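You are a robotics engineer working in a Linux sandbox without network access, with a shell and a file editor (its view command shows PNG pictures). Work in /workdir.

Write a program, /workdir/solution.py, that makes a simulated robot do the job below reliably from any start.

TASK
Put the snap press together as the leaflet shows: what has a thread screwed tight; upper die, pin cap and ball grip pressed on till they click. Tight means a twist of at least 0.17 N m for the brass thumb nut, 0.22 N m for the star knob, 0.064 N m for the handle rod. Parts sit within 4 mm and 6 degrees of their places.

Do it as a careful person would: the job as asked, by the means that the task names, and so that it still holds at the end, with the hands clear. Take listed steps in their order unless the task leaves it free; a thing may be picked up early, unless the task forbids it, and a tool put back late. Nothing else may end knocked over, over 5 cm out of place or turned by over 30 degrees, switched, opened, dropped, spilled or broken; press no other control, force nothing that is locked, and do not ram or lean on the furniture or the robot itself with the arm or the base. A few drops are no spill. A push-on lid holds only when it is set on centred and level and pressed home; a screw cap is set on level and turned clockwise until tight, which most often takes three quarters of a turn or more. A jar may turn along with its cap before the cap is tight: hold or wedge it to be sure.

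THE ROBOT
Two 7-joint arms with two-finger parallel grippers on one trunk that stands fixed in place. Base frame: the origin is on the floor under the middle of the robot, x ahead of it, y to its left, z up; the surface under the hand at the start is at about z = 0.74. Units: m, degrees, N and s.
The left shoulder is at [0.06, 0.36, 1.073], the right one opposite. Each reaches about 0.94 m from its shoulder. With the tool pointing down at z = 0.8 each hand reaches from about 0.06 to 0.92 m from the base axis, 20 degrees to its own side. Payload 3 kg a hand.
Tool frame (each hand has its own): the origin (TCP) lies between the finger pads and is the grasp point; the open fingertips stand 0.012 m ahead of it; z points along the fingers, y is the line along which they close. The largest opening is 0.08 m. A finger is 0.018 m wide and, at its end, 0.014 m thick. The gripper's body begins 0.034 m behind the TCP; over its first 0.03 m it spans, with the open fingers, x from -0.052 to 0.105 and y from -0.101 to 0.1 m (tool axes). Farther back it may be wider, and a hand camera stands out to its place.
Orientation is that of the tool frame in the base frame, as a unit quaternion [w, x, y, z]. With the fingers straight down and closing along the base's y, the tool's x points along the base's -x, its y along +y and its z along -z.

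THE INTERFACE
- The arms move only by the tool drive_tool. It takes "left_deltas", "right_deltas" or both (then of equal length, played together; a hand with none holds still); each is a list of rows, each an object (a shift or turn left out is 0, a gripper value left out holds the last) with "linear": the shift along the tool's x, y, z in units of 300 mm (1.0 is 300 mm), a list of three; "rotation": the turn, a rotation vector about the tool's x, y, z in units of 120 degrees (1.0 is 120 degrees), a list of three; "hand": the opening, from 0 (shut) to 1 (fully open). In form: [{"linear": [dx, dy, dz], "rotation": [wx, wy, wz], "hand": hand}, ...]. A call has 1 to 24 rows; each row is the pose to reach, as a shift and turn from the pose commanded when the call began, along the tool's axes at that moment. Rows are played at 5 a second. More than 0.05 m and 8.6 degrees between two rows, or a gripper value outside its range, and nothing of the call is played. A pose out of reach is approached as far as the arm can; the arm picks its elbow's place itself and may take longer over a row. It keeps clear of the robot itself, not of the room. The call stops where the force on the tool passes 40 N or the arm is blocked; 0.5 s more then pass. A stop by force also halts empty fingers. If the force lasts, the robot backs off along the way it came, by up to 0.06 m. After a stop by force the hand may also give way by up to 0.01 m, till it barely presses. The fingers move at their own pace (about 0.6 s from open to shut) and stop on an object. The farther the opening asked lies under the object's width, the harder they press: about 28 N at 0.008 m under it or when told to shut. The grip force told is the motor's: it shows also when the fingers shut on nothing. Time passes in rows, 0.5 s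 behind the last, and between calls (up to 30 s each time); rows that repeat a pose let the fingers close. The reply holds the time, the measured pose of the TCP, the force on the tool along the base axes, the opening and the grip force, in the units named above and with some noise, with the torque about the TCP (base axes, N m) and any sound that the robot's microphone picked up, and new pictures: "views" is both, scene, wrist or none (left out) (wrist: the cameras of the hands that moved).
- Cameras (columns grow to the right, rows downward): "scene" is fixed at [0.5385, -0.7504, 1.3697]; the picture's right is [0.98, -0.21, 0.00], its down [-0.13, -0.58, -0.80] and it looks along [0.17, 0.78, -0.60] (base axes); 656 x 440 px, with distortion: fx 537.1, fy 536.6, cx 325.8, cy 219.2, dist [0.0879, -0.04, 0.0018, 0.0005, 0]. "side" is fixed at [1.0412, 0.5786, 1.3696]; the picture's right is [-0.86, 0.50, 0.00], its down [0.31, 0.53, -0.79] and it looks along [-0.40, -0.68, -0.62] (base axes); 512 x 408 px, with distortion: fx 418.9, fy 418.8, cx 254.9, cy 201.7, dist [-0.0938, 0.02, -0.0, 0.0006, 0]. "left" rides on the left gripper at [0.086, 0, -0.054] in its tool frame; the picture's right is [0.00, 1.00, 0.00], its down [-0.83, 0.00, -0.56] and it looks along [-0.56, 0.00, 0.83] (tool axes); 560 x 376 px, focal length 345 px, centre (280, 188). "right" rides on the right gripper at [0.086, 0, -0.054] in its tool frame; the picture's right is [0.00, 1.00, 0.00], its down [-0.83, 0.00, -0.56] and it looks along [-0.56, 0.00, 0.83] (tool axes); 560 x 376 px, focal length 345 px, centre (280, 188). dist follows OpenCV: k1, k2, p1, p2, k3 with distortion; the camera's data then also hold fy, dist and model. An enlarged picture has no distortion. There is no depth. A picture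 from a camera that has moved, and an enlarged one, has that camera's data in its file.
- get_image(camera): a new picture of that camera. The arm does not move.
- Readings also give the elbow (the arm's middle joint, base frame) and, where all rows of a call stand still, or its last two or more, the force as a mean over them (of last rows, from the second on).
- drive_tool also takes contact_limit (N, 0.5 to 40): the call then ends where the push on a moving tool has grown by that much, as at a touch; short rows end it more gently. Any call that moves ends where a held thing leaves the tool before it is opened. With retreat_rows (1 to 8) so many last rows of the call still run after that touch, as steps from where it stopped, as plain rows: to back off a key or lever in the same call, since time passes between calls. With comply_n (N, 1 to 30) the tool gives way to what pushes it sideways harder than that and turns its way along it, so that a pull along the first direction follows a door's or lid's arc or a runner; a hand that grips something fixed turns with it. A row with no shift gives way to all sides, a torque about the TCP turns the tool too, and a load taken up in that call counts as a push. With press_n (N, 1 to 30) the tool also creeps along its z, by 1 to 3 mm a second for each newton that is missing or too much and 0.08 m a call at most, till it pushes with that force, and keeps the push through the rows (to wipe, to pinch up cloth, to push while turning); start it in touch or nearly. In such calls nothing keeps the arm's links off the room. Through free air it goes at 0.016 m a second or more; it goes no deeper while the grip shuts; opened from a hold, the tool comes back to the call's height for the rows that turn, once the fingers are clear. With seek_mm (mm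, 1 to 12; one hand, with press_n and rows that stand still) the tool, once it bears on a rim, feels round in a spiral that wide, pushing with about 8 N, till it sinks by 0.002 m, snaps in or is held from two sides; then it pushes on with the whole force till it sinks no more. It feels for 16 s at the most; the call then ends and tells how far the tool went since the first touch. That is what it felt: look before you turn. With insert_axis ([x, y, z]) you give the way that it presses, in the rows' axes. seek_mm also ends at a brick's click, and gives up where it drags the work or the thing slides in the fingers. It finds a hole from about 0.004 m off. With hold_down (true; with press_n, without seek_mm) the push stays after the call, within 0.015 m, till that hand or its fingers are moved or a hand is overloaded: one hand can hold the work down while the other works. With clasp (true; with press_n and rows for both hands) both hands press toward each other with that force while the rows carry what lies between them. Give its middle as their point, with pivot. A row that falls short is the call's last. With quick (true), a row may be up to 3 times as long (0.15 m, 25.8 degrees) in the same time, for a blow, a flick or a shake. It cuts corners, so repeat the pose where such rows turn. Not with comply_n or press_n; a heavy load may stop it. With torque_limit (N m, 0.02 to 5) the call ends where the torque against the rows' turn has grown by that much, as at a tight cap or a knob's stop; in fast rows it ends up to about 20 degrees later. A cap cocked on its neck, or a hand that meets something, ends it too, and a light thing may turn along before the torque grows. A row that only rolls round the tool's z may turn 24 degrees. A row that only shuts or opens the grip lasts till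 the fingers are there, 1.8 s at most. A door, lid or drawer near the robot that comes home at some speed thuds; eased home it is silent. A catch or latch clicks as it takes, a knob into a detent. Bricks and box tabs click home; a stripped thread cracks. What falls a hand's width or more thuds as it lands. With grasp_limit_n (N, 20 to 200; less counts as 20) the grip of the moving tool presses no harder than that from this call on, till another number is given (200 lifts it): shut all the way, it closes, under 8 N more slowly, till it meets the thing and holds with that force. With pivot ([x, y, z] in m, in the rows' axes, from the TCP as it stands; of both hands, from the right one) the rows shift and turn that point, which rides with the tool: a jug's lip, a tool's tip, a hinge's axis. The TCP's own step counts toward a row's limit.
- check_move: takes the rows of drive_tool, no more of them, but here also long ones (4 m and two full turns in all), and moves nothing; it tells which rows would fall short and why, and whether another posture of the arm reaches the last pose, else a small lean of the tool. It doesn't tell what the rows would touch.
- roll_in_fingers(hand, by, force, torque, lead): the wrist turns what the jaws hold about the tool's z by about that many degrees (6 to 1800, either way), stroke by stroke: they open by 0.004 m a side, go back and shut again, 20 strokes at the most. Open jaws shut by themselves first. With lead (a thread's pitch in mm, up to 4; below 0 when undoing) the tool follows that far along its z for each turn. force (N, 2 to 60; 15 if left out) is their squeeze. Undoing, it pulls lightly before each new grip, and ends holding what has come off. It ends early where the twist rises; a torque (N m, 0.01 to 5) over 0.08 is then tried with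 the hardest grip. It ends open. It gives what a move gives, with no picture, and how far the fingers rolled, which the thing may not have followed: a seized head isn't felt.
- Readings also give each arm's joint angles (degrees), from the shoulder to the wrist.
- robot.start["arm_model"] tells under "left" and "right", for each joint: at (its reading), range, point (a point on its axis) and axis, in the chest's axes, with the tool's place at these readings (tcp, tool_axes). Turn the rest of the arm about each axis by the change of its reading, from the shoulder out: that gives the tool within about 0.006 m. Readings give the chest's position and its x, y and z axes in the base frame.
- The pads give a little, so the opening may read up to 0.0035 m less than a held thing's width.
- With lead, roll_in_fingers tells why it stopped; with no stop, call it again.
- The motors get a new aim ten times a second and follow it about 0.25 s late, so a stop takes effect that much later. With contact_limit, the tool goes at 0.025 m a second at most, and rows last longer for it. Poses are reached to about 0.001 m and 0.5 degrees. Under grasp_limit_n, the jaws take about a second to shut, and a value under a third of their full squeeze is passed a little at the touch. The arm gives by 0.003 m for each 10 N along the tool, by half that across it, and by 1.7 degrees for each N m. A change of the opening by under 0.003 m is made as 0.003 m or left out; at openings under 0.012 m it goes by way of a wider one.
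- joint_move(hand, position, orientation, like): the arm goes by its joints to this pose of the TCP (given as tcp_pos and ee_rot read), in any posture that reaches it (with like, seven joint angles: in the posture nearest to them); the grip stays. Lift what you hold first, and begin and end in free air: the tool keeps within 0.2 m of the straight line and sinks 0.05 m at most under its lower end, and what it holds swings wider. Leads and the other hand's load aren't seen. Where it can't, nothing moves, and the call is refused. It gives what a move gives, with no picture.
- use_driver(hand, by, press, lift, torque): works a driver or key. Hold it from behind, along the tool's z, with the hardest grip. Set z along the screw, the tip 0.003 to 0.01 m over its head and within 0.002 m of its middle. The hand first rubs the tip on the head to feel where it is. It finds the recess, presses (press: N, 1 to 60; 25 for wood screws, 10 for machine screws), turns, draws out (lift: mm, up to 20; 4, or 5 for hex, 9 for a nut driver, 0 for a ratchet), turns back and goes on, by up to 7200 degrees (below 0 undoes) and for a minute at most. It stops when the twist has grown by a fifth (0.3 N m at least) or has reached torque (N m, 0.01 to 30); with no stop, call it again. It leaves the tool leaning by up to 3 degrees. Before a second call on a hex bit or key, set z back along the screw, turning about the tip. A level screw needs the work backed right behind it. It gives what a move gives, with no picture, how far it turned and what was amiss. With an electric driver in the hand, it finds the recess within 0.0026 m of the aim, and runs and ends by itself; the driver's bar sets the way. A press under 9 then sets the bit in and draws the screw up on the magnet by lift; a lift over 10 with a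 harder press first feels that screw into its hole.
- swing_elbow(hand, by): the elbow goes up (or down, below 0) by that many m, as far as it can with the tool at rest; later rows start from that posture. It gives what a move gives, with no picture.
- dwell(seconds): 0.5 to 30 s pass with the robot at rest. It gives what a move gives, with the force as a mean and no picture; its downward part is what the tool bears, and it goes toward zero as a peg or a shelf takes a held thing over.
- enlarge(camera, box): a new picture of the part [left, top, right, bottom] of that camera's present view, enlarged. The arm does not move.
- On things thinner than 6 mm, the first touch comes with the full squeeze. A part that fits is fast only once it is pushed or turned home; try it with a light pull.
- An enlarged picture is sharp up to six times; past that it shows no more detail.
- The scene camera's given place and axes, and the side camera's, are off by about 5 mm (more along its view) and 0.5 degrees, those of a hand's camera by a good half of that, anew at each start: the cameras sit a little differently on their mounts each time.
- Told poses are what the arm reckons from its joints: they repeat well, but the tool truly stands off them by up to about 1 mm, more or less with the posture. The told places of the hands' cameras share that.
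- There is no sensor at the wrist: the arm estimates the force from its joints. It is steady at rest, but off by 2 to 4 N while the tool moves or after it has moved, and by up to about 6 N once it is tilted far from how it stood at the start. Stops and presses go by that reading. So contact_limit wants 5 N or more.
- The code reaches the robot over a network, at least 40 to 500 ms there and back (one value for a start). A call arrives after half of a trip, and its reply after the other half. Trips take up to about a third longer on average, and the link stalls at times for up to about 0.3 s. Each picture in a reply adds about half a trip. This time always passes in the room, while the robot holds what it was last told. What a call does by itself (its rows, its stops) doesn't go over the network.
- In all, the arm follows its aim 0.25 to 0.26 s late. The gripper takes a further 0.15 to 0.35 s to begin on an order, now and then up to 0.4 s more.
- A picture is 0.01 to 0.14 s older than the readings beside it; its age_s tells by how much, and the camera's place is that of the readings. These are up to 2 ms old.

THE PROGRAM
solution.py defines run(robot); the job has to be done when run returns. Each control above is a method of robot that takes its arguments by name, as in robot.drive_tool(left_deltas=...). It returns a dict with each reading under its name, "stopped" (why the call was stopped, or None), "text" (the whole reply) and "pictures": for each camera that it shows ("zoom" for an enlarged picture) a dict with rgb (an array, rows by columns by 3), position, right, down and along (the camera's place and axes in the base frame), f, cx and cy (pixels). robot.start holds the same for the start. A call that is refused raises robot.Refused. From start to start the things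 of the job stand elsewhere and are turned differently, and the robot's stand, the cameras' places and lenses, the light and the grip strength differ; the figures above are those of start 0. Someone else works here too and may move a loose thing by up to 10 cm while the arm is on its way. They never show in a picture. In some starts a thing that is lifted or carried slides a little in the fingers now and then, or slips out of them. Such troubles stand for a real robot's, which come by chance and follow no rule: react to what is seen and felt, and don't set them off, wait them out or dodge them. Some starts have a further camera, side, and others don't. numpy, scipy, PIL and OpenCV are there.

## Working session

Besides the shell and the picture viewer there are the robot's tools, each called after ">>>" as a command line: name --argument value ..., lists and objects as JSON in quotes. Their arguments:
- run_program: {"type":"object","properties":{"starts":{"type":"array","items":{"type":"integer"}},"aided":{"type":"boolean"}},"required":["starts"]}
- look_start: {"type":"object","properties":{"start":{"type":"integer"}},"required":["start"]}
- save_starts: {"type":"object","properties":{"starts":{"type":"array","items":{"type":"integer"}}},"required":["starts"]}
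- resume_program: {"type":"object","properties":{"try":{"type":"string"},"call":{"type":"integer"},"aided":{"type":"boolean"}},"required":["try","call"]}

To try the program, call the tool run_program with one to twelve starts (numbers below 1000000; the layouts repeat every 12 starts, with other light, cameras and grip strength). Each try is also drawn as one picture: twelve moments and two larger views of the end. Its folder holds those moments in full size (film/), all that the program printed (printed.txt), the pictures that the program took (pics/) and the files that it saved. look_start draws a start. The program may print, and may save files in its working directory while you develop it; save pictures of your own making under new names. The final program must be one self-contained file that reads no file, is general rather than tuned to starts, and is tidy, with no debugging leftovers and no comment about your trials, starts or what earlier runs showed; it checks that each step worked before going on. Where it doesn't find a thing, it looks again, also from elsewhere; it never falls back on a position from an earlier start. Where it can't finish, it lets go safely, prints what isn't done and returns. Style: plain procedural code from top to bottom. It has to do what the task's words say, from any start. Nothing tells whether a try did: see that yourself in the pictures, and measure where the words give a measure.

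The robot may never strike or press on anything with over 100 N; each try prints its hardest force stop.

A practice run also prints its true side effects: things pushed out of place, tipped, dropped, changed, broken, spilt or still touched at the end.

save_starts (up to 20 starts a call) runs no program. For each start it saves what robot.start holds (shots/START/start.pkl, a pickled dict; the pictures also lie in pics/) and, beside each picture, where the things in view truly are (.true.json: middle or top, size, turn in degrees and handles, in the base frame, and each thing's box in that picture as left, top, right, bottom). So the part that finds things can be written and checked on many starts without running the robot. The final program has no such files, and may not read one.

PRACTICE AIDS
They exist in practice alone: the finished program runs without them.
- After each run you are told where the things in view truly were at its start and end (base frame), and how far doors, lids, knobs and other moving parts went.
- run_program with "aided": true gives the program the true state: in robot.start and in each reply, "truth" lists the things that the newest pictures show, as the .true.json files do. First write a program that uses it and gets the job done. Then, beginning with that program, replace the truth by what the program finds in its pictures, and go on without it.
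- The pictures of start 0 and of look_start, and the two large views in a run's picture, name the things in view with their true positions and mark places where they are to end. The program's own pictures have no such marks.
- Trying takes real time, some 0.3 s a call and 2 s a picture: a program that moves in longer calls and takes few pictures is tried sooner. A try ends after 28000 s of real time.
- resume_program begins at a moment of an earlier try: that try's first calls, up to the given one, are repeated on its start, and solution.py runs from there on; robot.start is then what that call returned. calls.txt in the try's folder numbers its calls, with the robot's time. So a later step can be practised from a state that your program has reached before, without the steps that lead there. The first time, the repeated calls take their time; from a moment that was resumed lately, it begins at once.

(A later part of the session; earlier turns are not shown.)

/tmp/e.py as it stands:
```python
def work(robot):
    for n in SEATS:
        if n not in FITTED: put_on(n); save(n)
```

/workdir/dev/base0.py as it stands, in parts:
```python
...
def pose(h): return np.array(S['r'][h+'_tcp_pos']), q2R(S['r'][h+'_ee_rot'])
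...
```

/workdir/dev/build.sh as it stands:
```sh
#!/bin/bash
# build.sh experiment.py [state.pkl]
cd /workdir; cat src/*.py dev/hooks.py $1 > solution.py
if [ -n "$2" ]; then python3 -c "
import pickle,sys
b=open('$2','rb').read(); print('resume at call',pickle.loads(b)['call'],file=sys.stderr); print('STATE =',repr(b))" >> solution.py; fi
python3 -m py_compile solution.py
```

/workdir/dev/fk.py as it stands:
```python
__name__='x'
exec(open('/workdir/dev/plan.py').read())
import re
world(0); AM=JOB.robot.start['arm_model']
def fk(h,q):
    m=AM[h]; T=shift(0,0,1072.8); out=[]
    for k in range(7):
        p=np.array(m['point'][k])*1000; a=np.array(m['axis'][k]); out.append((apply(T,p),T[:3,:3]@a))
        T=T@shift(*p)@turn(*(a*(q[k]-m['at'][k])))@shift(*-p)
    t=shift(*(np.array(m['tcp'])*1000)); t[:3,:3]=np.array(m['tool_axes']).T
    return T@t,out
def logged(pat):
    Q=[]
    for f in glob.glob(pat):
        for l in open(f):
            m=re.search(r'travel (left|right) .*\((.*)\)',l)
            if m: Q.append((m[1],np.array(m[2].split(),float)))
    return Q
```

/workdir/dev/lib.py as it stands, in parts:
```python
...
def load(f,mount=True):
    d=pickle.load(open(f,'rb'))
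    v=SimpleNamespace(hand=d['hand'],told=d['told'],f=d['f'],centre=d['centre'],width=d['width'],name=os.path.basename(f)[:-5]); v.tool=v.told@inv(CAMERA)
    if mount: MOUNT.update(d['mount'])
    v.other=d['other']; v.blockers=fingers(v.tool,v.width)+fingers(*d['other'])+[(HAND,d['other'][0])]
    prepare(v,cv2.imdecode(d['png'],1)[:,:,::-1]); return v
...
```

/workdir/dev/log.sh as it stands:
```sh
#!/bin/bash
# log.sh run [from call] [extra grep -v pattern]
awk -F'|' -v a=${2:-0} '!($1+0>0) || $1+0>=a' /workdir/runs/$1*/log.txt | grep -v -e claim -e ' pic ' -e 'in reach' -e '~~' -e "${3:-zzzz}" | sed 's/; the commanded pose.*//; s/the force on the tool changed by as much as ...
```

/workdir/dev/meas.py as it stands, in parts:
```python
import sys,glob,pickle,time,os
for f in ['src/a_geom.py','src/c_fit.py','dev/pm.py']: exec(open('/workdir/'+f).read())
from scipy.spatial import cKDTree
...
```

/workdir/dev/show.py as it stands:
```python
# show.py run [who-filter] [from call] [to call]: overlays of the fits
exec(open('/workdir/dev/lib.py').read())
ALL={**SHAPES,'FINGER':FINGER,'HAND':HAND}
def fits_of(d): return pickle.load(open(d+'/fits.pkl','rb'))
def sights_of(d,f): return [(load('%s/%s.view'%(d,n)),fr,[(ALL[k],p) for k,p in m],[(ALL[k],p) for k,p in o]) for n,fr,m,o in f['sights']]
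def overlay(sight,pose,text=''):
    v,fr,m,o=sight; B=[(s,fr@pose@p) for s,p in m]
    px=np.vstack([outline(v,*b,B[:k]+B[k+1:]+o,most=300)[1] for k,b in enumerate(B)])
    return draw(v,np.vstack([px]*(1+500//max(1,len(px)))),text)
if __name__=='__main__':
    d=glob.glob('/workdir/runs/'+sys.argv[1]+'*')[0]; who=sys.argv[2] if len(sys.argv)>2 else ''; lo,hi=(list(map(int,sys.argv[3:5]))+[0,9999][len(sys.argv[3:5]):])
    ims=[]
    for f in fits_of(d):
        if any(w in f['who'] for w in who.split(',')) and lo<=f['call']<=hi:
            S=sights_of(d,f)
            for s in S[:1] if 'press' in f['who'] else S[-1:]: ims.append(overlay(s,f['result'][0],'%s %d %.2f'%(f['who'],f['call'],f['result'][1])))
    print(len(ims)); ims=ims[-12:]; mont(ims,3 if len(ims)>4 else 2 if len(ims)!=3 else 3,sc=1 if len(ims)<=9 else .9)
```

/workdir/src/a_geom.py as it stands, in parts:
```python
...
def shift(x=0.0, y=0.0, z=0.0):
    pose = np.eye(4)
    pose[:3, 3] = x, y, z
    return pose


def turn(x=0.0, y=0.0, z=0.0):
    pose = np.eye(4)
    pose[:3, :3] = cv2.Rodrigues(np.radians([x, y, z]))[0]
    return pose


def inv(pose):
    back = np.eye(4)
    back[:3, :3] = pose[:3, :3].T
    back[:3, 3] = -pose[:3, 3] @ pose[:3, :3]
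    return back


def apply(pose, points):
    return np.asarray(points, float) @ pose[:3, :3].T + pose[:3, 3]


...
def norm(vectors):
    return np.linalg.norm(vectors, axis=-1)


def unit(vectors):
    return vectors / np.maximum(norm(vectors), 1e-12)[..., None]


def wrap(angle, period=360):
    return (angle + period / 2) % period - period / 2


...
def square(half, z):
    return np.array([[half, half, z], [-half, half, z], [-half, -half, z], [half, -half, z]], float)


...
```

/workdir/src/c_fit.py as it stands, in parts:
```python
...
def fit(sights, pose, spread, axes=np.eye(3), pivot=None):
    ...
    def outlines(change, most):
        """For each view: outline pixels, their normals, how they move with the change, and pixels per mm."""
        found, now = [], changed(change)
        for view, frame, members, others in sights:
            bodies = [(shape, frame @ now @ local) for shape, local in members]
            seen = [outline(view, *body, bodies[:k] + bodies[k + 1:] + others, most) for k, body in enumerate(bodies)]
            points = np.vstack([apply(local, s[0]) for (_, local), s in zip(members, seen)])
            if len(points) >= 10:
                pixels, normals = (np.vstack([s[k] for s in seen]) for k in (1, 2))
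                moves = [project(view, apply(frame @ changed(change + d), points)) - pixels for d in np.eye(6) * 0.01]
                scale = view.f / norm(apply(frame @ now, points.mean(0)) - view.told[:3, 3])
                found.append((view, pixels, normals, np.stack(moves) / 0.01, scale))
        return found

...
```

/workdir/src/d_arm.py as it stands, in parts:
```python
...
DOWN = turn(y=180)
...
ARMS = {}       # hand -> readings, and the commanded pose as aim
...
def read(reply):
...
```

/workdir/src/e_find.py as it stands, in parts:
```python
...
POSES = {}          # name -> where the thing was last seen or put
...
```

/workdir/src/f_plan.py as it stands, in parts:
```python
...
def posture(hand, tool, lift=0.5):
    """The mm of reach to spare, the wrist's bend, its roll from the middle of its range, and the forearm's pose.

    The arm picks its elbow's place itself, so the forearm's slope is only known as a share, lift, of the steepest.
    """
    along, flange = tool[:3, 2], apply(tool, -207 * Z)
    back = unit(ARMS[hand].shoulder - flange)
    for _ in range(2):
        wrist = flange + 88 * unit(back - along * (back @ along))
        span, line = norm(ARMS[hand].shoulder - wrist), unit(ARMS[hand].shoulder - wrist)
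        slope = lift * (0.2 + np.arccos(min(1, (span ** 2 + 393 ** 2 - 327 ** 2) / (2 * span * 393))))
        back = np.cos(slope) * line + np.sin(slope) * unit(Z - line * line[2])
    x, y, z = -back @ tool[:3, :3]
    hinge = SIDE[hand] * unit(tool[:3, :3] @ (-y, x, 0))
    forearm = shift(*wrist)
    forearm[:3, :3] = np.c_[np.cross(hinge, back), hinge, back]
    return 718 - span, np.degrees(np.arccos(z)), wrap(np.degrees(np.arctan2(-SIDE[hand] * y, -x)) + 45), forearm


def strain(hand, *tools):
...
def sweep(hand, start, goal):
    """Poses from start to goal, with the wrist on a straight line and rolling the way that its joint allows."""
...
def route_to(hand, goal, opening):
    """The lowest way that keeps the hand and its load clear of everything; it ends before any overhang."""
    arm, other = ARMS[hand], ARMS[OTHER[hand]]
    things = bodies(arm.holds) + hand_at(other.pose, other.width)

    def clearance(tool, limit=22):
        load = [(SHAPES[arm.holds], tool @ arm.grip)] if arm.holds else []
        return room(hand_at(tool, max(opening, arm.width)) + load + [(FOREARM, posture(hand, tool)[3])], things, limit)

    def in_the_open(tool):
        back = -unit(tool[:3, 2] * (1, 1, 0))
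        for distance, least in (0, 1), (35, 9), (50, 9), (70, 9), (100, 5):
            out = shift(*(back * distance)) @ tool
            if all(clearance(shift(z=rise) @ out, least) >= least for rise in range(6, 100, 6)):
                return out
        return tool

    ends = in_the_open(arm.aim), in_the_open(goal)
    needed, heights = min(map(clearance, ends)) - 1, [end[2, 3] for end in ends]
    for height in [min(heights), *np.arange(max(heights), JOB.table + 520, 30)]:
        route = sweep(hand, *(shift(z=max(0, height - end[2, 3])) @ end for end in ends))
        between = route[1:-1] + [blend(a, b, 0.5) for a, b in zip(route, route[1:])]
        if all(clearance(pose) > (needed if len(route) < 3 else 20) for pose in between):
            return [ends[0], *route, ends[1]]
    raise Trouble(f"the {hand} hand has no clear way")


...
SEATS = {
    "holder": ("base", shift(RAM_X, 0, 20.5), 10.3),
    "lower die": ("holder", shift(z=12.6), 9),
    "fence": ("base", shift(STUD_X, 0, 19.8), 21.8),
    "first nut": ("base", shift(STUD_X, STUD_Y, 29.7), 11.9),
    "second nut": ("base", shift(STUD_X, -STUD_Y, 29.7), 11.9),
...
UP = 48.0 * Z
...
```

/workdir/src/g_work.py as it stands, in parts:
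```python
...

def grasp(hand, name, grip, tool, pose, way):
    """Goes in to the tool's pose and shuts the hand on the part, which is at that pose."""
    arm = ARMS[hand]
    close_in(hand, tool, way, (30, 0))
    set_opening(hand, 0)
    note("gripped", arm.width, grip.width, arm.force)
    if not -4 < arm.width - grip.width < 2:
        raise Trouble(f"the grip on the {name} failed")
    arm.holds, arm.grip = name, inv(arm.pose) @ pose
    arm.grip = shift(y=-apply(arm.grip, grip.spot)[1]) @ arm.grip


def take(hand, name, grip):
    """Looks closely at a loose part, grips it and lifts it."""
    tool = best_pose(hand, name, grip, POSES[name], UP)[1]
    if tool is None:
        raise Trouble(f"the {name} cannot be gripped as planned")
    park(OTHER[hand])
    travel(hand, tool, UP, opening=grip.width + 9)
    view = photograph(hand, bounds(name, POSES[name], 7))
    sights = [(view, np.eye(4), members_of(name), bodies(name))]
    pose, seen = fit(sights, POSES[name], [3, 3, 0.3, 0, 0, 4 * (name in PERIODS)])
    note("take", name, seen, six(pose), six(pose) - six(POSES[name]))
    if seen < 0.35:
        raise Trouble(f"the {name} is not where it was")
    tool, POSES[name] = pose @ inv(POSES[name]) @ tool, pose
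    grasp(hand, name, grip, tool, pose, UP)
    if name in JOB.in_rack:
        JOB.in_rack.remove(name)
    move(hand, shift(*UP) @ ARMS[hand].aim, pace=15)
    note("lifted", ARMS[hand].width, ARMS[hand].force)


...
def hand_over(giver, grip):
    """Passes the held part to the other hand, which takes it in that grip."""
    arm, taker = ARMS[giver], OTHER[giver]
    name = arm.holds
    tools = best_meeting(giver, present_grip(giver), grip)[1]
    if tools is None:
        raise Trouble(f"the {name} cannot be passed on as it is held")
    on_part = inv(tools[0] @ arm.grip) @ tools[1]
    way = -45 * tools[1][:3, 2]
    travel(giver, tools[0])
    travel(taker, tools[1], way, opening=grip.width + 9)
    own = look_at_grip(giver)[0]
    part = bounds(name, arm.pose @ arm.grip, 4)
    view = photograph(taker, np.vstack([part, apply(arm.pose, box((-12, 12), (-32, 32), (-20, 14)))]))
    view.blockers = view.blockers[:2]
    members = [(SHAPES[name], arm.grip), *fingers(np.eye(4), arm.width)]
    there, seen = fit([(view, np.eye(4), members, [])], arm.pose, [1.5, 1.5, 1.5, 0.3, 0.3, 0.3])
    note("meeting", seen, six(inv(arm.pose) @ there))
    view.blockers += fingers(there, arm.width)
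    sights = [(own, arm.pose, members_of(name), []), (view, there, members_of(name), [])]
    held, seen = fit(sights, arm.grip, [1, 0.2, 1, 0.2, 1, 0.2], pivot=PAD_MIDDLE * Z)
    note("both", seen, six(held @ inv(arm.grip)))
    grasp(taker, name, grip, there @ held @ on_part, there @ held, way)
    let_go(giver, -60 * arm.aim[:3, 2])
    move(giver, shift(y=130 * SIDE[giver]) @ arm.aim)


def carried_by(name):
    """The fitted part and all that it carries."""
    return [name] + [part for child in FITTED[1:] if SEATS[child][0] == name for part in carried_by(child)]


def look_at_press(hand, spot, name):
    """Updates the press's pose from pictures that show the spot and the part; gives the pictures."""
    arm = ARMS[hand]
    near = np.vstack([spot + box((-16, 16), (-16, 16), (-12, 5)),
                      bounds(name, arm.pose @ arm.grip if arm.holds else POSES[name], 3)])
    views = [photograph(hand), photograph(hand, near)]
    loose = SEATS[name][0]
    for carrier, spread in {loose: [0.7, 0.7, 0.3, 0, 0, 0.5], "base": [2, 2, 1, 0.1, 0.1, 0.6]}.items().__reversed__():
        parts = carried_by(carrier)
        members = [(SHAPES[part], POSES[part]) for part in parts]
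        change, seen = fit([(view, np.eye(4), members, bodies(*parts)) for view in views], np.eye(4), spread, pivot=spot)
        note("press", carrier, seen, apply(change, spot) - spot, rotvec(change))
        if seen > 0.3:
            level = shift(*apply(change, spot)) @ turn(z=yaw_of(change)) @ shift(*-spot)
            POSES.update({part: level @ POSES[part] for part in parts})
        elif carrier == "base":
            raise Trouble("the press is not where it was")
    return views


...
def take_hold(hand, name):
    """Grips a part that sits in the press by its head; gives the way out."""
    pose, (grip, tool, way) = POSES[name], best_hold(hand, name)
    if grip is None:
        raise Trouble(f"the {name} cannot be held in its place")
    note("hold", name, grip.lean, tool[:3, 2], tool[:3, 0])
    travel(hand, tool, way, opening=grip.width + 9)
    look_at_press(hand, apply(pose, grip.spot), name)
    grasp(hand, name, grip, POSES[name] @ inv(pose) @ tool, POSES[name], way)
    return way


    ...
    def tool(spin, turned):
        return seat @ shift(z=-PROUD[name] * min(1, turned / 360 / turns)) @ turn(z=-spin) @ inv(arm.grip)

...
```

View /workdir/runs/023_start97/film.png

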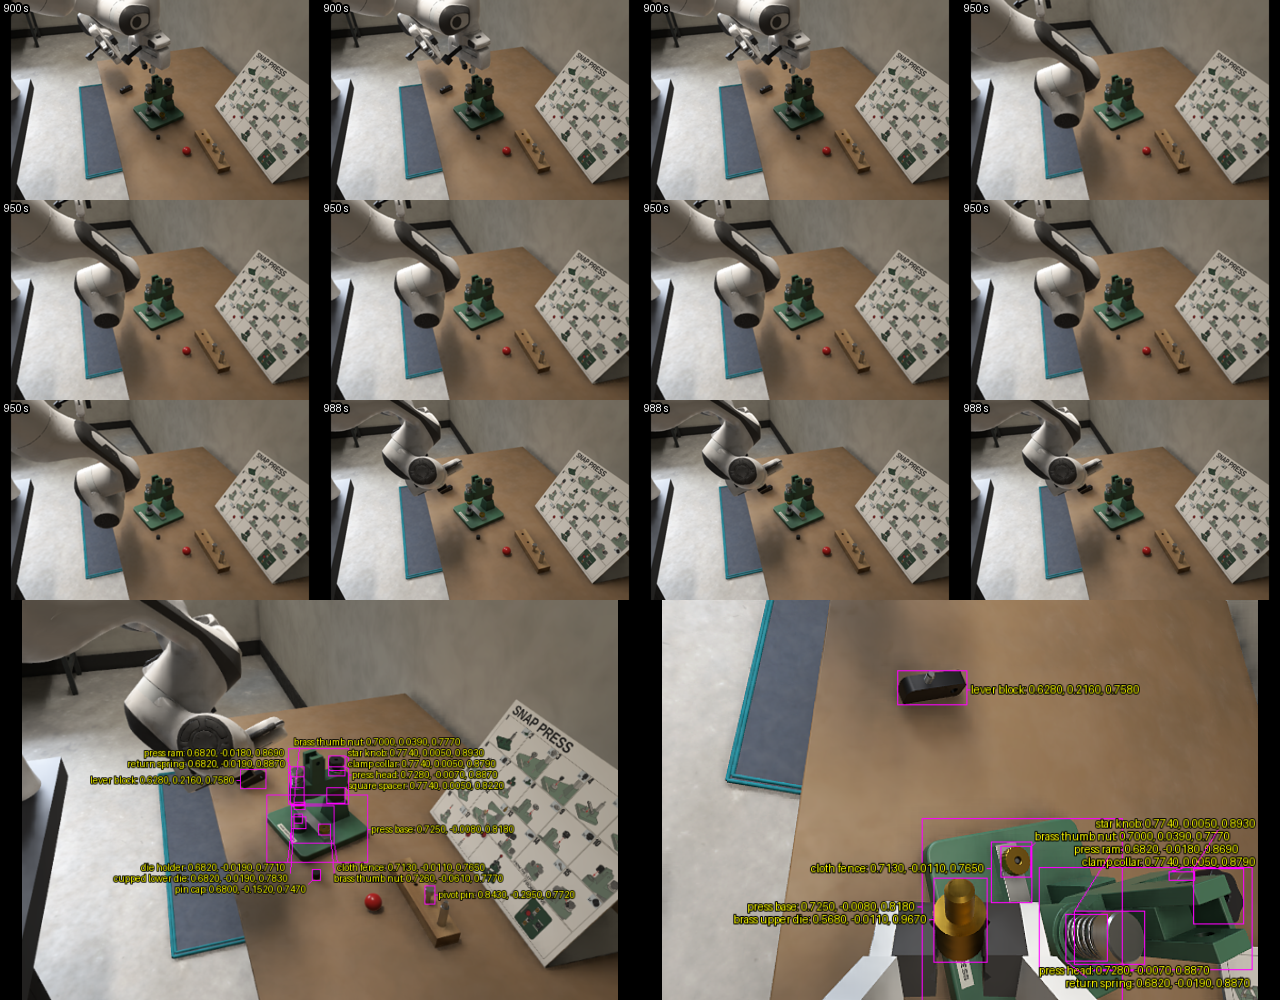

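View /workdir/pics/leaflet.png

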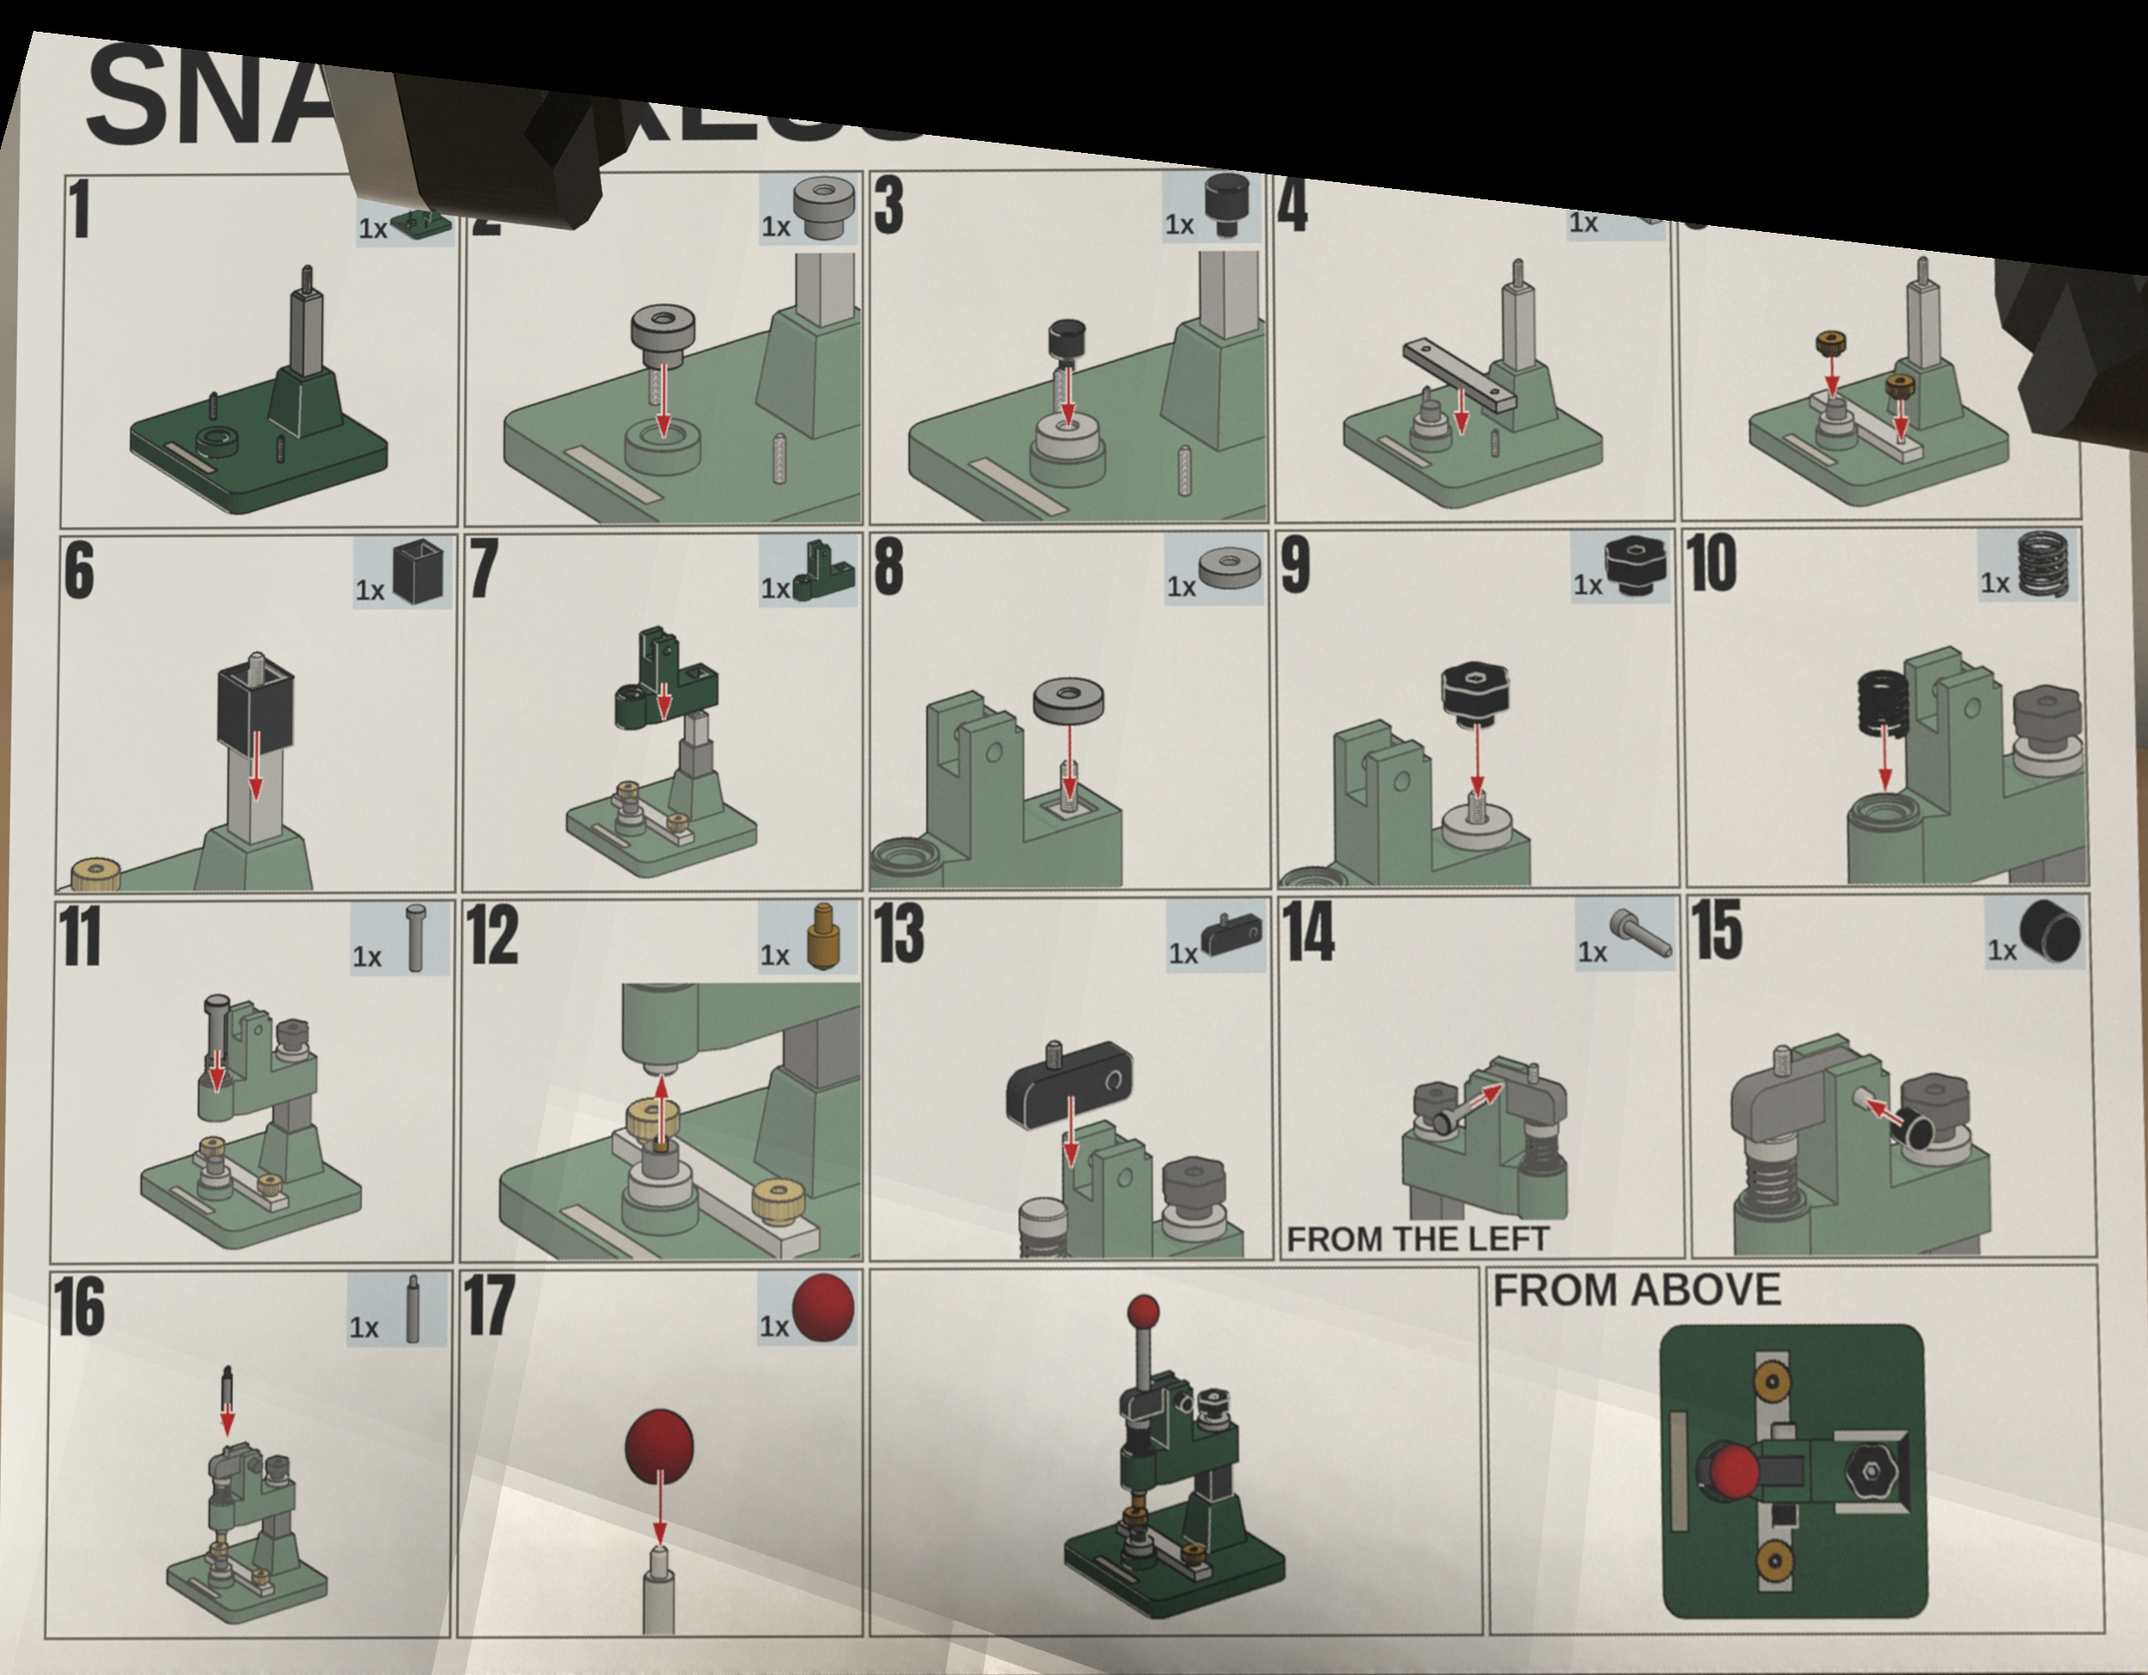

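```bash
cd /workdir; cat > /tmp/ik.py <<'EOF'
exec(open('/workdir/dev/fk.py').read())
print(AM['left']['range'], AM['left']['at'])
ROLLS=np.arange(-210,211,3.)
def ik(h,tool,q7=ROLLS):
    # all postures by q7 (normal branch)
    S=ARMS[h].shoulder; z7=tool[:3,2]; F=apply(tool,-207*Z)
    a=np.radians(q7)[:,None]
    out=-(np.cos(a)*tool[:3,0]-np.sin(a)*tool[:3,1])      # from the wrist to the tool axis
    W=F-88*out; d=S-W; L=norm(d); d=d/L[:,None]
    c=(L**2+392.8**2-326.6**2)/(2*L*392.8)
    ang=np.arccos(np.clip(c,-1,1))+np.arctan2(82.5,384)      # between forearm axis (back) and the line to the shoulder
    u,v=-(d*out).sum(1),-(d@z7)                              # back = -out*sin(q6) - z7*cos(q6)
    k=np.cos(ang)/np.hypot(u,v)
    res=[]
    for sg in (-1,1):
        q6=np.arctan2(u,v)+sg*np.arccos(np.clip(k,-1,1))
        back=-out*np.sin(q6)[:,None]-z7*np.cos(q6)[:,None]
        side=unit(d-back*(d*back).sum(1)[:,None])
        E=W+384*back+82.5*side
        e=unit(E-S); w=unit((W-S)-e*((W-S)*e).sum(1)[:,None]); t=np.arctan2(82.5,316)
        up=e*np.cos(t)-w*np.sin(t)
        q2=np.degrees(np.arccos(up[:,2]))
        h6=np.cross(out,z7); h4=np.cross(-back,side)
        q5=np.degrees(np.arctan2((np.cross(h4,h6)*-back).sum(1),(h4*h6).sum(1)))
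        q4=np.degrees(np.arccos((up*-back).sum(1)))
        q1=np.degrees(np.arctan2(up[:,1],up[:,0])); h2=unit(np.cross(Z,up))
        q3=np.degrees(np.arctan2((np.cross(h2,h4)*up).sum(1),(h2*h4).sum(1)))
        res.append(np.c_[q1,q2,q3,q4,q5,np.degrees(q6),q7][(abs(c)<1)&(abs(k)<1)])
    return np.vstack(res)
if 1:
    Q=logged('/workdir/runs/02[12]*/log.txt'); print(len(Q))
    for h,q in Q[::3]:
        T,_=fk(h,q); r=ik(h,T,q[6:7])
        print(h[0],q.round(0),'tz',T[:3,2].round(1),'err',abs(r-q).max(1).min().round(1) if len(r) else None, np.round(posture(h,T)[:3]))
EOF
OMP_NUM_THREADS=1 python3 /tmp/ik.py
```

```text
[[-164.0, 164.0], [-99.0, 99.0], [-164.0, 164.0], [6.0, 174.0], [-164.0, 164.0], [-33.0, 179.0], [-209.0, 119.0]] [5.71, 2.3, 3.58, 125.98, -0.2, 51.7, 9.38]
6
l [ -8. -19.  -4. 142.  -2.  57. -10.] tz [-0.  0. -1.] err 142.6 [328.  88.  33.]
l [ 14.  15.  -0. 136. 114.  78. -65.] tz [ 0.2 -1.   0. ] err None [320.  67.   6.]
```

```bash
cd /workdir; sed -i 's/^if 1:/if 0:/' /tmp/ik.py; cat > /tmp/t.py <<'EOF'
exec(open('/tmp/ik.py').read())
rng=np.random.default_rng(0)
for i in range(6):
    q=np.array([rng.uniform(-40,40),rng.uniform(10,80),rng.uniform(-60,60),rng.uniform(60,140),rng.uniform(-150,150),rng.uniform(20,120),rng.uniform(-200,110)])
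    T,_=fk('right',q); r=ik('right',T,q[6:7]); print(q.round(0),r.round(0).tolist())
print(ARMS['right'].shoulder, AM['right']['point'][0], AM['right']['point'][5],AM['right']['point'][6],AM['right']['tcp'])
for x,y in (682,-19),(760,120),(682,120):
  for az in range(0,100,15):
    for lean in 7,14,21:
        T=shift(x,y,810)@turn(z=az)@turn(y=90+lean)@turn(z=180)
        r=ik('right',T); lim=np.array(AM['right']['range'])
        m=np.minimum(r-lim[:,0],lim[1]-r).min(1)
        if lean==7: print(x,y,az,end=' ')
        print(' | %4.0f'%m.max(),r[m.argmax()].round(0).astype(int).tolist() if lean==7 else '',np.round(posture('right',T)[:3]),end='\n' if lean==21 else '')
EOF
OMP_NUM_THREADS=1 python3 /tmp/t.py
```

```text
[[-164.0, 164.0], [-99.0, 99.0], [-164.0, 164.0], [6.0, 174.0], [-164.0, 164.0], [-33.0, 179.0], [-209.0, 119.0]] [5.71, 2.3, 3.58, 125.98, -0.2, 51.7, 9.38]
[ 11.  29. -55.  61.  94. 111. -12.] [[4.0, 25.0, -42.0, 61.0, 86.0, 107.0, -12.0], [11.0, 29.0, -54.0, 61.0, 94.0, 111.0, -12.0]]
[  18.   48.   52.  125. -149.  106. -190.] [[140.0, 108.0, -84.0, 125.0, -31.0, 4.0, -190.0], [18.0, 48.0, 52.0, 125.0, -149.0, 106.0, -190.0]]
[  18.   22.   44.  103.  -60.   62. -191.] [[18.0, 22.0, 44.0, 103.0, -60.0, 62.0, -191.0], [-2.0, 86.0, 106.0, 103.0, -120.0, 117.0, -191.0]]
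[-30.  57.  18. 109. -35. 120. 104.] [[-30.0, 57.0, 18.0, 109.0, -35.0, 120.0, 104.0], [-87.0, 150.0, 90.0, 109.0, -145.0, 206.0, 104.0]]
[  15.   56.   23.   91. -109.   92.  -37.] [[60.0, 60.0, -36.0, 91.0, -70.0, 60.0, -37.0], [15.0, 56.0, 23.0, 91.0, -110.0, 92.0, -37.0]]
[ -15.   44.   47.  135.  -43.   77. -100.] [[-15.0, 44.0, 47.0, 135.0, -43.0, 77.0, -100.0], [-63.0, 161.0, 80.0, 135.0, -137.0, 178.0, -100.0]]
[  59.9 -359.9 1072.8] [0.06, -0.36, 0.0] [0.4887, -0.2447, 0.1918] [0.5737, -0.2222, 0.0848] [0.5737, -0.2222, -0.0152]Traceback (most recent call last):
  File "/tmp/t.py", line 12, in <module>
    m=np.minimum(r-lim[:,0],lim[1]-r).min(1)
                            ~~~~~~^~
ValueError: operands could not be broadcast together with shapes (2,) (282,7) 
```

```bash
cd /workdir; sed -i 's/lim\[1\]-r/lim[:,1]-r/; s/range(6):/range(0):/' /tmp/t.py; OMP_NUM_THREADS=1 python3 /tmp/t.py | tail -21
```

```text
682 -19 0  |   40 [72, 58, -40, 103, -124, 42, 0] [174.  46.   8.] |   40  [172.  39.   1.] |   40  [168.  32.  -8.]
682 -19 15  |   20 [89, 78, -60, 103, -144, 34, 39] [180.  37.  24.] |   12  [173.  28.  17.] |    8  [161.  19.   4.]
682 -19 30  |    7 [-37, 90, 66, 106, 157, 43, -63] [182.  34.  47.] |   -4  [173.  24.  48.] |  -13  [160.  14.  56.]
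682 -19 45  |   24 [-30, 75, 58, 103, 140, 33, -33] [180.  38.  69.] |   16  [173.  29.  76.] |   13  [163.  21.  90.]
682 -19 60  |   42 [-9, 55, 33, 103, 122, 47, 6] [172.  48.  83.] |   43  [171.  41.  90.] |   44  [168.  35.  99.]
682 -19 75  |   48 [19, 51, -2, 100, 116, 70, 27] [151.  61.  92.] |   50  [154.  55.  97.] |   52  [156.  50. 103.]
682 -19 90  |   41 [29, 58, -19, 91, 110, 87, 36] [116.  74.  97.] |   42  [122.  69. 101.] |   43  [127.  65. 105.]
760 120 0  |   30 [36, 69, 6, 65, -128, 53, -39] [43. 44. -8.] |   31  [ 44.  39. -16.] |   32  [ 43.  35. -26.]
760 120 15  |   29 [53, 70, -24, 66, -134, 34, -12] [49. 30.  6.] |   31  [45. 23. -6.] |   33  [ 40.  18. -25.]
760 120 30  |   11 [71, 86, -58, 64, -153, 26, 39] [47. 22. 33.] |    0  [36. 12. 19.] |    3  [ 22.   5. -41.]
760 120 45  |   20 [3, 79, 48, 64, 143, 25, -18] [48. 24. 70.] |   16  [39. 16. 85.] |   17  [ 27.  10. 124.]
760 120 60  |   31 [26, 67, 7, 67, 133, 43, 27] [48. 36. 91.] |   33  [ 46.  29. 101.] |   33  [ 44.  25. 115.]
760 120 75  |   28 [27, 71, 1, 61, 115, 54, 42] [ 36.  50. 101.] |   30  [ 38.  45. 108.] |   31  [ 38.  42. 116.]
760 120 90  |   16 [33, 83, -21, 43, 118, 73, 57] [  8.  65. 109.] |   18  [ 12.  62. 113.] |   22  [ 14.  59. 118.]
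682 120 0  |   40 [46, 58, 0, 85, -124, 59, -30] [96. 50. -3.] |   42  [ 97.  44. -10.] |   43  [ 97.  39. -19.]
682 120 15  |   33 [73, 66, -39, 85, -129, 35, 0] [107.  37.   9.] |   34  [103.  30.  -0.] |   36  [ 98.  24. -14.]
682 120 30  |   13 [88, 85, -62, 85, -151, 30, 45] [108.  29.  30.] |    3  [98. 19. 21.] |    0  [84. 11. -2.]
682 120 45  |   13 [-13, 85, 62, 85, 151, 31, -45] [108.  29.  60.] |    2  [98. 19. 68.] |   -0  [84. 11. 91.]
682 120 60  |   34 [3, 65, 38, 85, 130, 36, 0] [107.  37.  81.] |   34  [103.  30.  90.] |   35  [ 98.  23. 104.]
682 120 75  |   40 [22, 59, 11, 84, 119, 54, 27] [97. 50. 93.] |   42  [ 98.  44. 100.] |   44  [ 97.  39. 109.]
682 120 90  |   35 [25, 64, 2, 76, 105, 67, 39] [ 71.  64. 100.] |   37  [ 75.  59. 105.] |   39  [ 78.  55. 111.]<string>:25: RuntimeWarning: invalid value encountered in arccos
```

```bash
cd /workdir; cp /tmp/ik.py dev/ik.py; python3 - <<'EOF'
import re
p='src/f_plan.py'; s=open(p).read()
s=s.replace('''    forearm[:3, :3] = np.c_[np.cross(hinge, back), hinge, back]
    return 718 - span, np.degrees(np.arccos(z)), wrap(''','''    forearm[:3, :3] = np.c_[np.cross(hinge, back), hinge, back]
    level = unit(np.cross(Z, back))
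    bend = np.arccos(z) if along @ np.cross(back, level) < 0 else np.arcsin(abs(along @ level))    # it cannot bend up
    return 718 - span, np.degrees(bend), wrap(''')
s=s.replace('''        route = sweep(hand, *(shift(z=max(0, height - end[2, 3])) @ end for end in ends))
''','''        start, end = (shift(z=max(0, height - end[2, 3])) @ end for end in ends)
        route = sweep(hand, start, end)
        bends = [posture(hand, pose)[1] for pose in route]
        if min(bends) < min(bends[0], bends[-1], 25) - 5:      # the wrist can only change sides by hanging down
            hanging = shift(*apply(route[len(route) // 2], -150 * Z)[:2], height) @ DOWN
            route = sweep(hand, start, hanging) + sweep(hand, hanging, end)[1:]
''')
open(p,'w').write(s)
EOF
dev/build.sh /tmp/e.py runs/022_start97/state_end.pkl
```

```text
resume at call 456
```

>>> resume_program --try "022_start97" --call 456 --aided true

```text
start 97: the program ran to its end; ended at 1010 s after 12 calls; force stops 0; side effects: sp spring is still touched; sp ram is still touched; sp upper die is still touched; picture: runs/024_start97/film.png
truly, at the start (base frame, m): press base middle [0.726, -0.009, 0.818], turned -75.0 degrees; die holder middle [0.74, -0.143, 0.75], turned -101.0 degrees; cupped lower die middle [0.844, -0.205, 0.767], turned -91.0 degrees; cloth fence middle [0.598, -0.25, 0.745], turned -102.0 degrees; square spacer middle [0.858, 0.087, 0.757], turned -91.0 degrees; press head middle [0.64, 0.134, 0.787], turned -88.0 degrees; clamp collar middle [0.915, 0.252, 0.744], turned -119.0 degrees; return spring middle [0.793, 0.192, 0.752], turned -62.0 degrees; press ram middle [0.743, 0.285, 0.78], turned -94.0 degrees; lever block middle [0.628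, 0.216, 0.758], turned -66.0 degrees; pivot pin middle [0.843, -0.295, 0.772], turned -91.0 degrees; brass thumb nut middle [0.591, -0.042, 0.747], turned -54.0 degrees; brass thumb nut middle [0.582, -0.12, 0.747], turned -84.0 degrees; star knob middle [0.82, 0.3, 0.75], turned -63.0 degrees; brass upper die middle [0.844, -0.25, 0.769], turned -91.0 degrees; pin cap middle [0.68, -0.152, 0.747], turned -69.0 degrees
truly, at the end (base frame, m): press base middle [0.725, -0.008, 0.818], turned -75.0 degrees; die holder middle [0.682, -0.019, 0.771], turned -92.0 degrees; cupped lower die middle [0.682, -0.019, 0.783], turned -51.0 degrees; cloth fence middle [0.713, -0.011, 0.765], turned -76.0 degrees; square spacer middle [0.774, 0.005, 0.822], turned -165.0 degrees; press head middle [0.728, -0.007, 0.887], turned -76.0 degrees; clamp collar middle [0.774, 0.005, 0.879], turned 135.0 degrees; return spring middle [0.682, -0.019, 0.887], turned -33.0 degrees; press ram middle [0.682, -0.018, 0.869], turned 74.0 degrees; lever block middle [0.628, 0.216, 0.758], turned -66.0 degrees; pivot pin middle [0.843, -0.295, 0.772], turned -91.0 degrees; brass thumb nut middle [0.7, 0.039, 0.777], turned 37.0 degrees; brass thumb nut middle [0.726, -0.061, 0.777], turned -55.0 degrees; star knob middle [0.774, 0.005, 0.893], turned -102.0 degrees; brass upper die middle [0.648, -0.016, 0.814], turned -46.0 degrees; pin cap middle [0.68, -0.152, 0.747], turned -69.0 degrees
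 show in the hand")
<run_path>.Trouble: the upper die does not show in the hand
```

```bash
cd /workdir; dev/log.sh 024 | head -30; python3 dev/show.py 024
```

```text
456|0 PLAN upper die 72.84 ((right None 12.80 True))
456|0 seating upper die [ 0.99 -0.01 -0.12] [ 0.12 -0.01  0.99]
459|999 travel right [ 0.28  0.05 -0.37] (39.30 44.70 0.70 113.00 -135.30 66.80 -15.50)
459|999 hold ram 0 [-0.  0. -1.] [ 0.91  0.41 -0.  ]
461|1004 travel left [-0.25  0.02 -0.47] (37.30 40.10 -8.00 78.50 6.10 61.80 -127.50)
463|1004 press base 0.65 [-2.41  1.76  0.14] [ 0.12 -0.06 -0.34]
463|1004 press head 0.62 [-0.08  0.02 -0.05] [ 0.   -0.   -0.16]
464|1006 close_in 30 [ 0.24 -0.36  0.94] [ 0.14 -0.09  0.09] [1.  0.9 2. ]
465|1008 close_in 0 [-0.26 -0.36  0.04] [ 0.14 -0.09  0.09] [2.7 0.3 1.3]
466|1009 gripped 24.30 25 [2.2 0.4 1.6]
468|1009 press base 0.65 [ 2.12 -1.8  -0.08] [-0.2   0.02  0.27]
468|1009 press ram 0.72 [0.36 0.1  0.08] [-0.  0.  0.]
468|1009 grip 0.12 [-0.68 -0.2   0.65  0.01 -0.08  0.03]
468|1009 Traceback (most recent call last):
  File "solution.py", line 1456, in run
    work(robot)
  File "solution.py", line 1465, in work
    if n not in FITTED: put_on(n); save(n)
  File "solution.py", line 1364, in put_on
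    home, way = line_up(hand)
  File "solution.py", line 1241, in line_up
    look_at_grip(hand, look_at_press(hand, mouth, name))
  File "solution.py", line 1141, in look_at_grip
    raise Trouble(f"the {arm.holds} does not show in the hand")
<run_path>.Trouble: the upper die does not show in the hand

468|1009 STATE end
5
```

View /workdir/pics/m1.png

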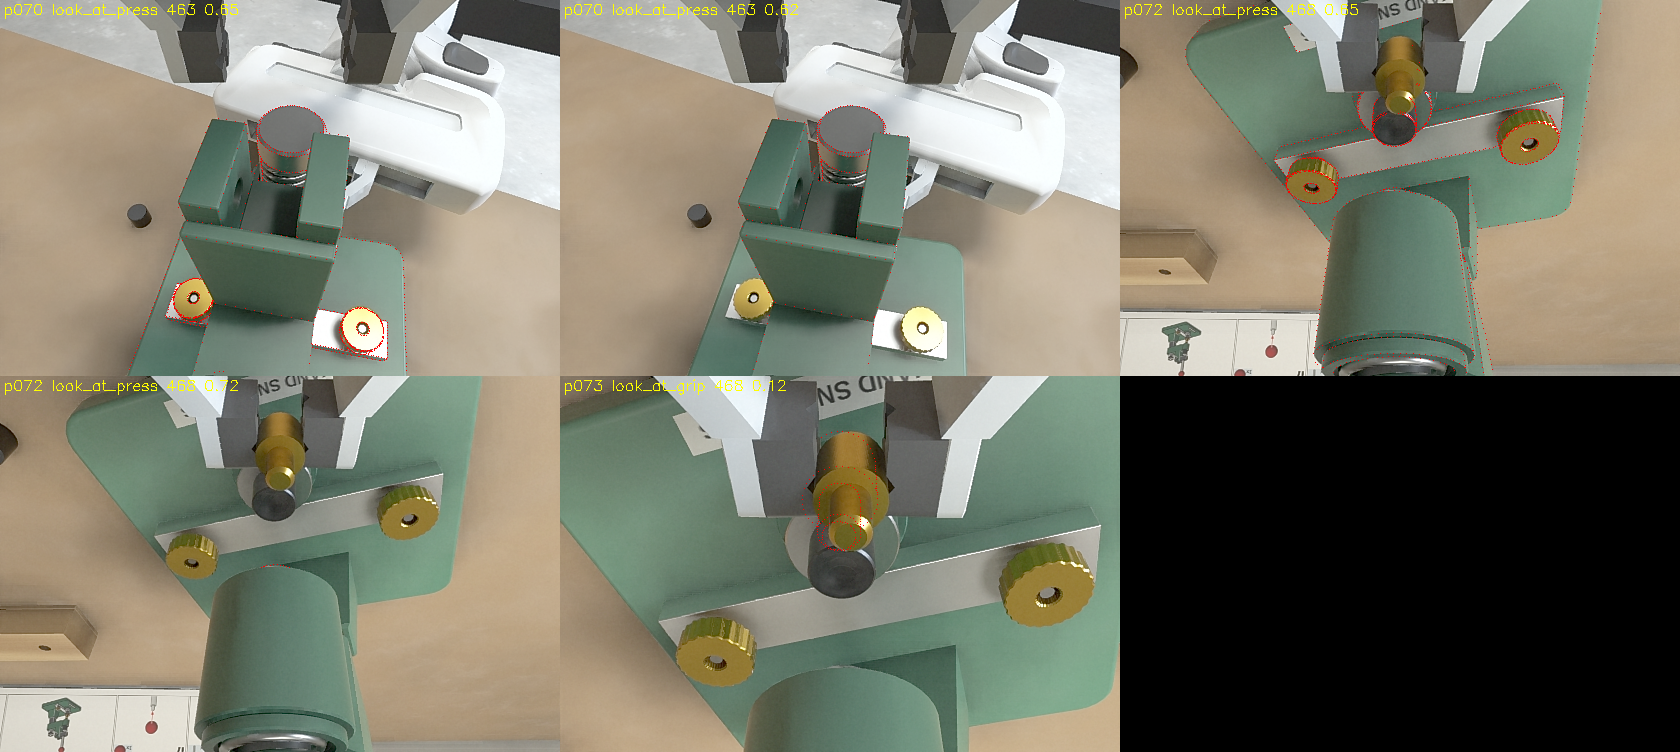

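```bash
cd /workdir; python3 - <<'EOF'
import pickle,numpy as np
np.set_printoptions(precision=2,suppress=True)
st=pickle.load(open('runs/022_start97/state_end.pkl','rb')); g=st['ARMS']['right'].grip; print(g)
g[1,3]=0
pickle.dump(st,open('runs/022_start97/state_fix.pkl','wb'))
p='src/g_work.py'; s=open(p).read()
s=s.replace('''def grasp(hand, name, grip, tool, pose, way):
    """Goes in to the tool's pose and shuts the hand on the part, which is at that pose."""''','''def grasp(hand, name, grip, tool, way):
    """Goes in to the tool's pose and shuts the hand on the part, which the pads centre and square."""''')
s=s.replace('''    arm.holds, arm.grip = name, inv(arm.pose) @ pose
    arm.grip = shift(y=-apply(arm.grip, grip.spot)[1]) @ arm.grip
''','''    arm.holds, arm.grip = name, shift(*((inv(arm.pose) @ tool)[:3, 3] * (1, 0, 1))) @ grip.pose
''')
s=s.replace("grasp(hand, name, grip, tool, pose, UP)","grasp(hand, name, grip, tool, UP)")
s=s.replace("there @ held @ on_part, there @ held, way)","there @ held @ on_part, way)")
s=s.replace("POSES[name] @ inv(pose) @ tool, POSES[name], way)","POSES[name] @ inv(pose) @ tool, way)")
s=s.replace('''    loose = SEATS[name][0]
    for carrier, spread in {loose: [0.7, 0.7, 0.3, 0, 0, 0.5], "base": [2, 2, 1, 0.1, 0.1, 0.6]}.items().__reversed__():
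        parts = carried_by(carrier)
''','''    for carrier in carriers_of(name):
        parts = carried_by(carrier)
        spread = [2, 2, 1, 0.1, 0.1, 0.6] if carrier == "base" else [0.7, 0.7, 0.3, 0, 0, 0.5]
''')
s=s.replace('''def look_at_press(''','''def carriers_of(name):
    """What carries the part, from the base on."""
    return [] if name == "base" else carriers_of(SEATS[name][0]) + [SEATS[name][0]]


def look_at_press(''')
open(p,'w').write(s)
p='src/c_fit.py'; s=open(p).read()
s=s.replace("if len(points) >= 10:","if len(points) >= 20:")
open(p,'w').write(s)
EOF
dev/build.sh /tmp/e.py runs/022_start97/state_fix.pkl
```

```text
[[-0.08 -0.09 -0.99 20.22]
 [ 0.71 -0.71  0.    2.06]
 [-0.7  -0.7   0.12  4.17]
 [ 0.    0.    0.    1.  ]]resume at call 456
```

>>> resume_program --try "022_start97" --call 456 --aided true

```text
start 97: the program ran to its end; ended at 1043 s after 25 calls; force stops 0; side effects: none; picture: runs/025_start97/film.png
truly, at the start (base frame, m): press base middle [0.726, -0.009, 0.818], turned -75.0 degrees; die holder middle [0.74, -0.143, 0.75], turned -101.0 degrees; cupped lower die middle [0.844, -0.205, 0.767], turned -91.0 degrees; cloth fence middle [0.598, -0.25, 0.745], turned -102.0 degrees; square spacer middle [0.858, 0.087, 0.757], turned -91.0 degrees; press head middle [0.64, 0.134, 0.787], turned -88.0 degrees; clamp collar middle [0.915, 0.252, 0.744], turned -119.0 degrees; return spring middle [0.793, 0.192, 0.752], turned -62.0 degrees; press ram middle [0.743, 0.285, 0.78], turned -94.0 degrees; lever block middle [0.628, 0.216, 0.758], turned -66.0 degrees; pivot pin middle [0.843, -0.295, 0.772], turned -91.0 degrees; brass thumb nut middle [0.591, -0.042, 0.747], turned -54.0 degrees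; brass thumb nut middle [0.582, -0.12, 0.747], turned -84.0 degrees; star knob middle [0.82, 0.3, 0.75], turned -63.0 degrees; brass upper die middle [0.844, -0.25, 0.769], turned -91.0 degrees; pin cap middle [0.68, -0.152, 0.747], turned -69.0 degrees
truly, at the end (base frame, m): press base middle [0.725, -0.008, 0.818], turned -75.0 degrees; die holder middle [0.682, -0.019, 0.771], turned -92.0 degrees; cupped lower die middle [0.682, -0.019, 0.783], turned -51.0 degrees; cloth fence middle [0.714, -0.011, 0.765], turned -76.0 degrees; square spacer middle [0.774, 0.005, 0.822], turned -165.0 degrees; press head middle [0.728, -0.007, 0.887], turned -76.0 degrees; clamp collar middle [0.774, 0.005, 0.879], turned 135.0 degrees; return spring middle [0.682, -0.019, 0.887], turned -33.0 degrees; press ram middle [0.682, -0.019, 0.869], turned 75.0 degrees; lever block middle [0.628, 0.216, 0.758], turned -66.0 degrees; pivot pin middle [0.843, -0.295, 0.772], turned -91.0 degrees; brass thumb nut middle [0.7, 0.039, 0.777], turned 37.0 degrees; brass thumb nut middle [0.726, -0.061, 0.777], turned -55.0 degrees; star knob middle [0.774, 0.005, 0.893], turned -102.0 degrees; brass upper die middle [0.682, -0.019, 0.826], turned -46.0 degrees; pin cap middle [0.68, -0.152, 0.747], turned -69.0 degrees
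nd} hand has no clear way")
<run_path>.Trouble: the right hand has no clear way
```

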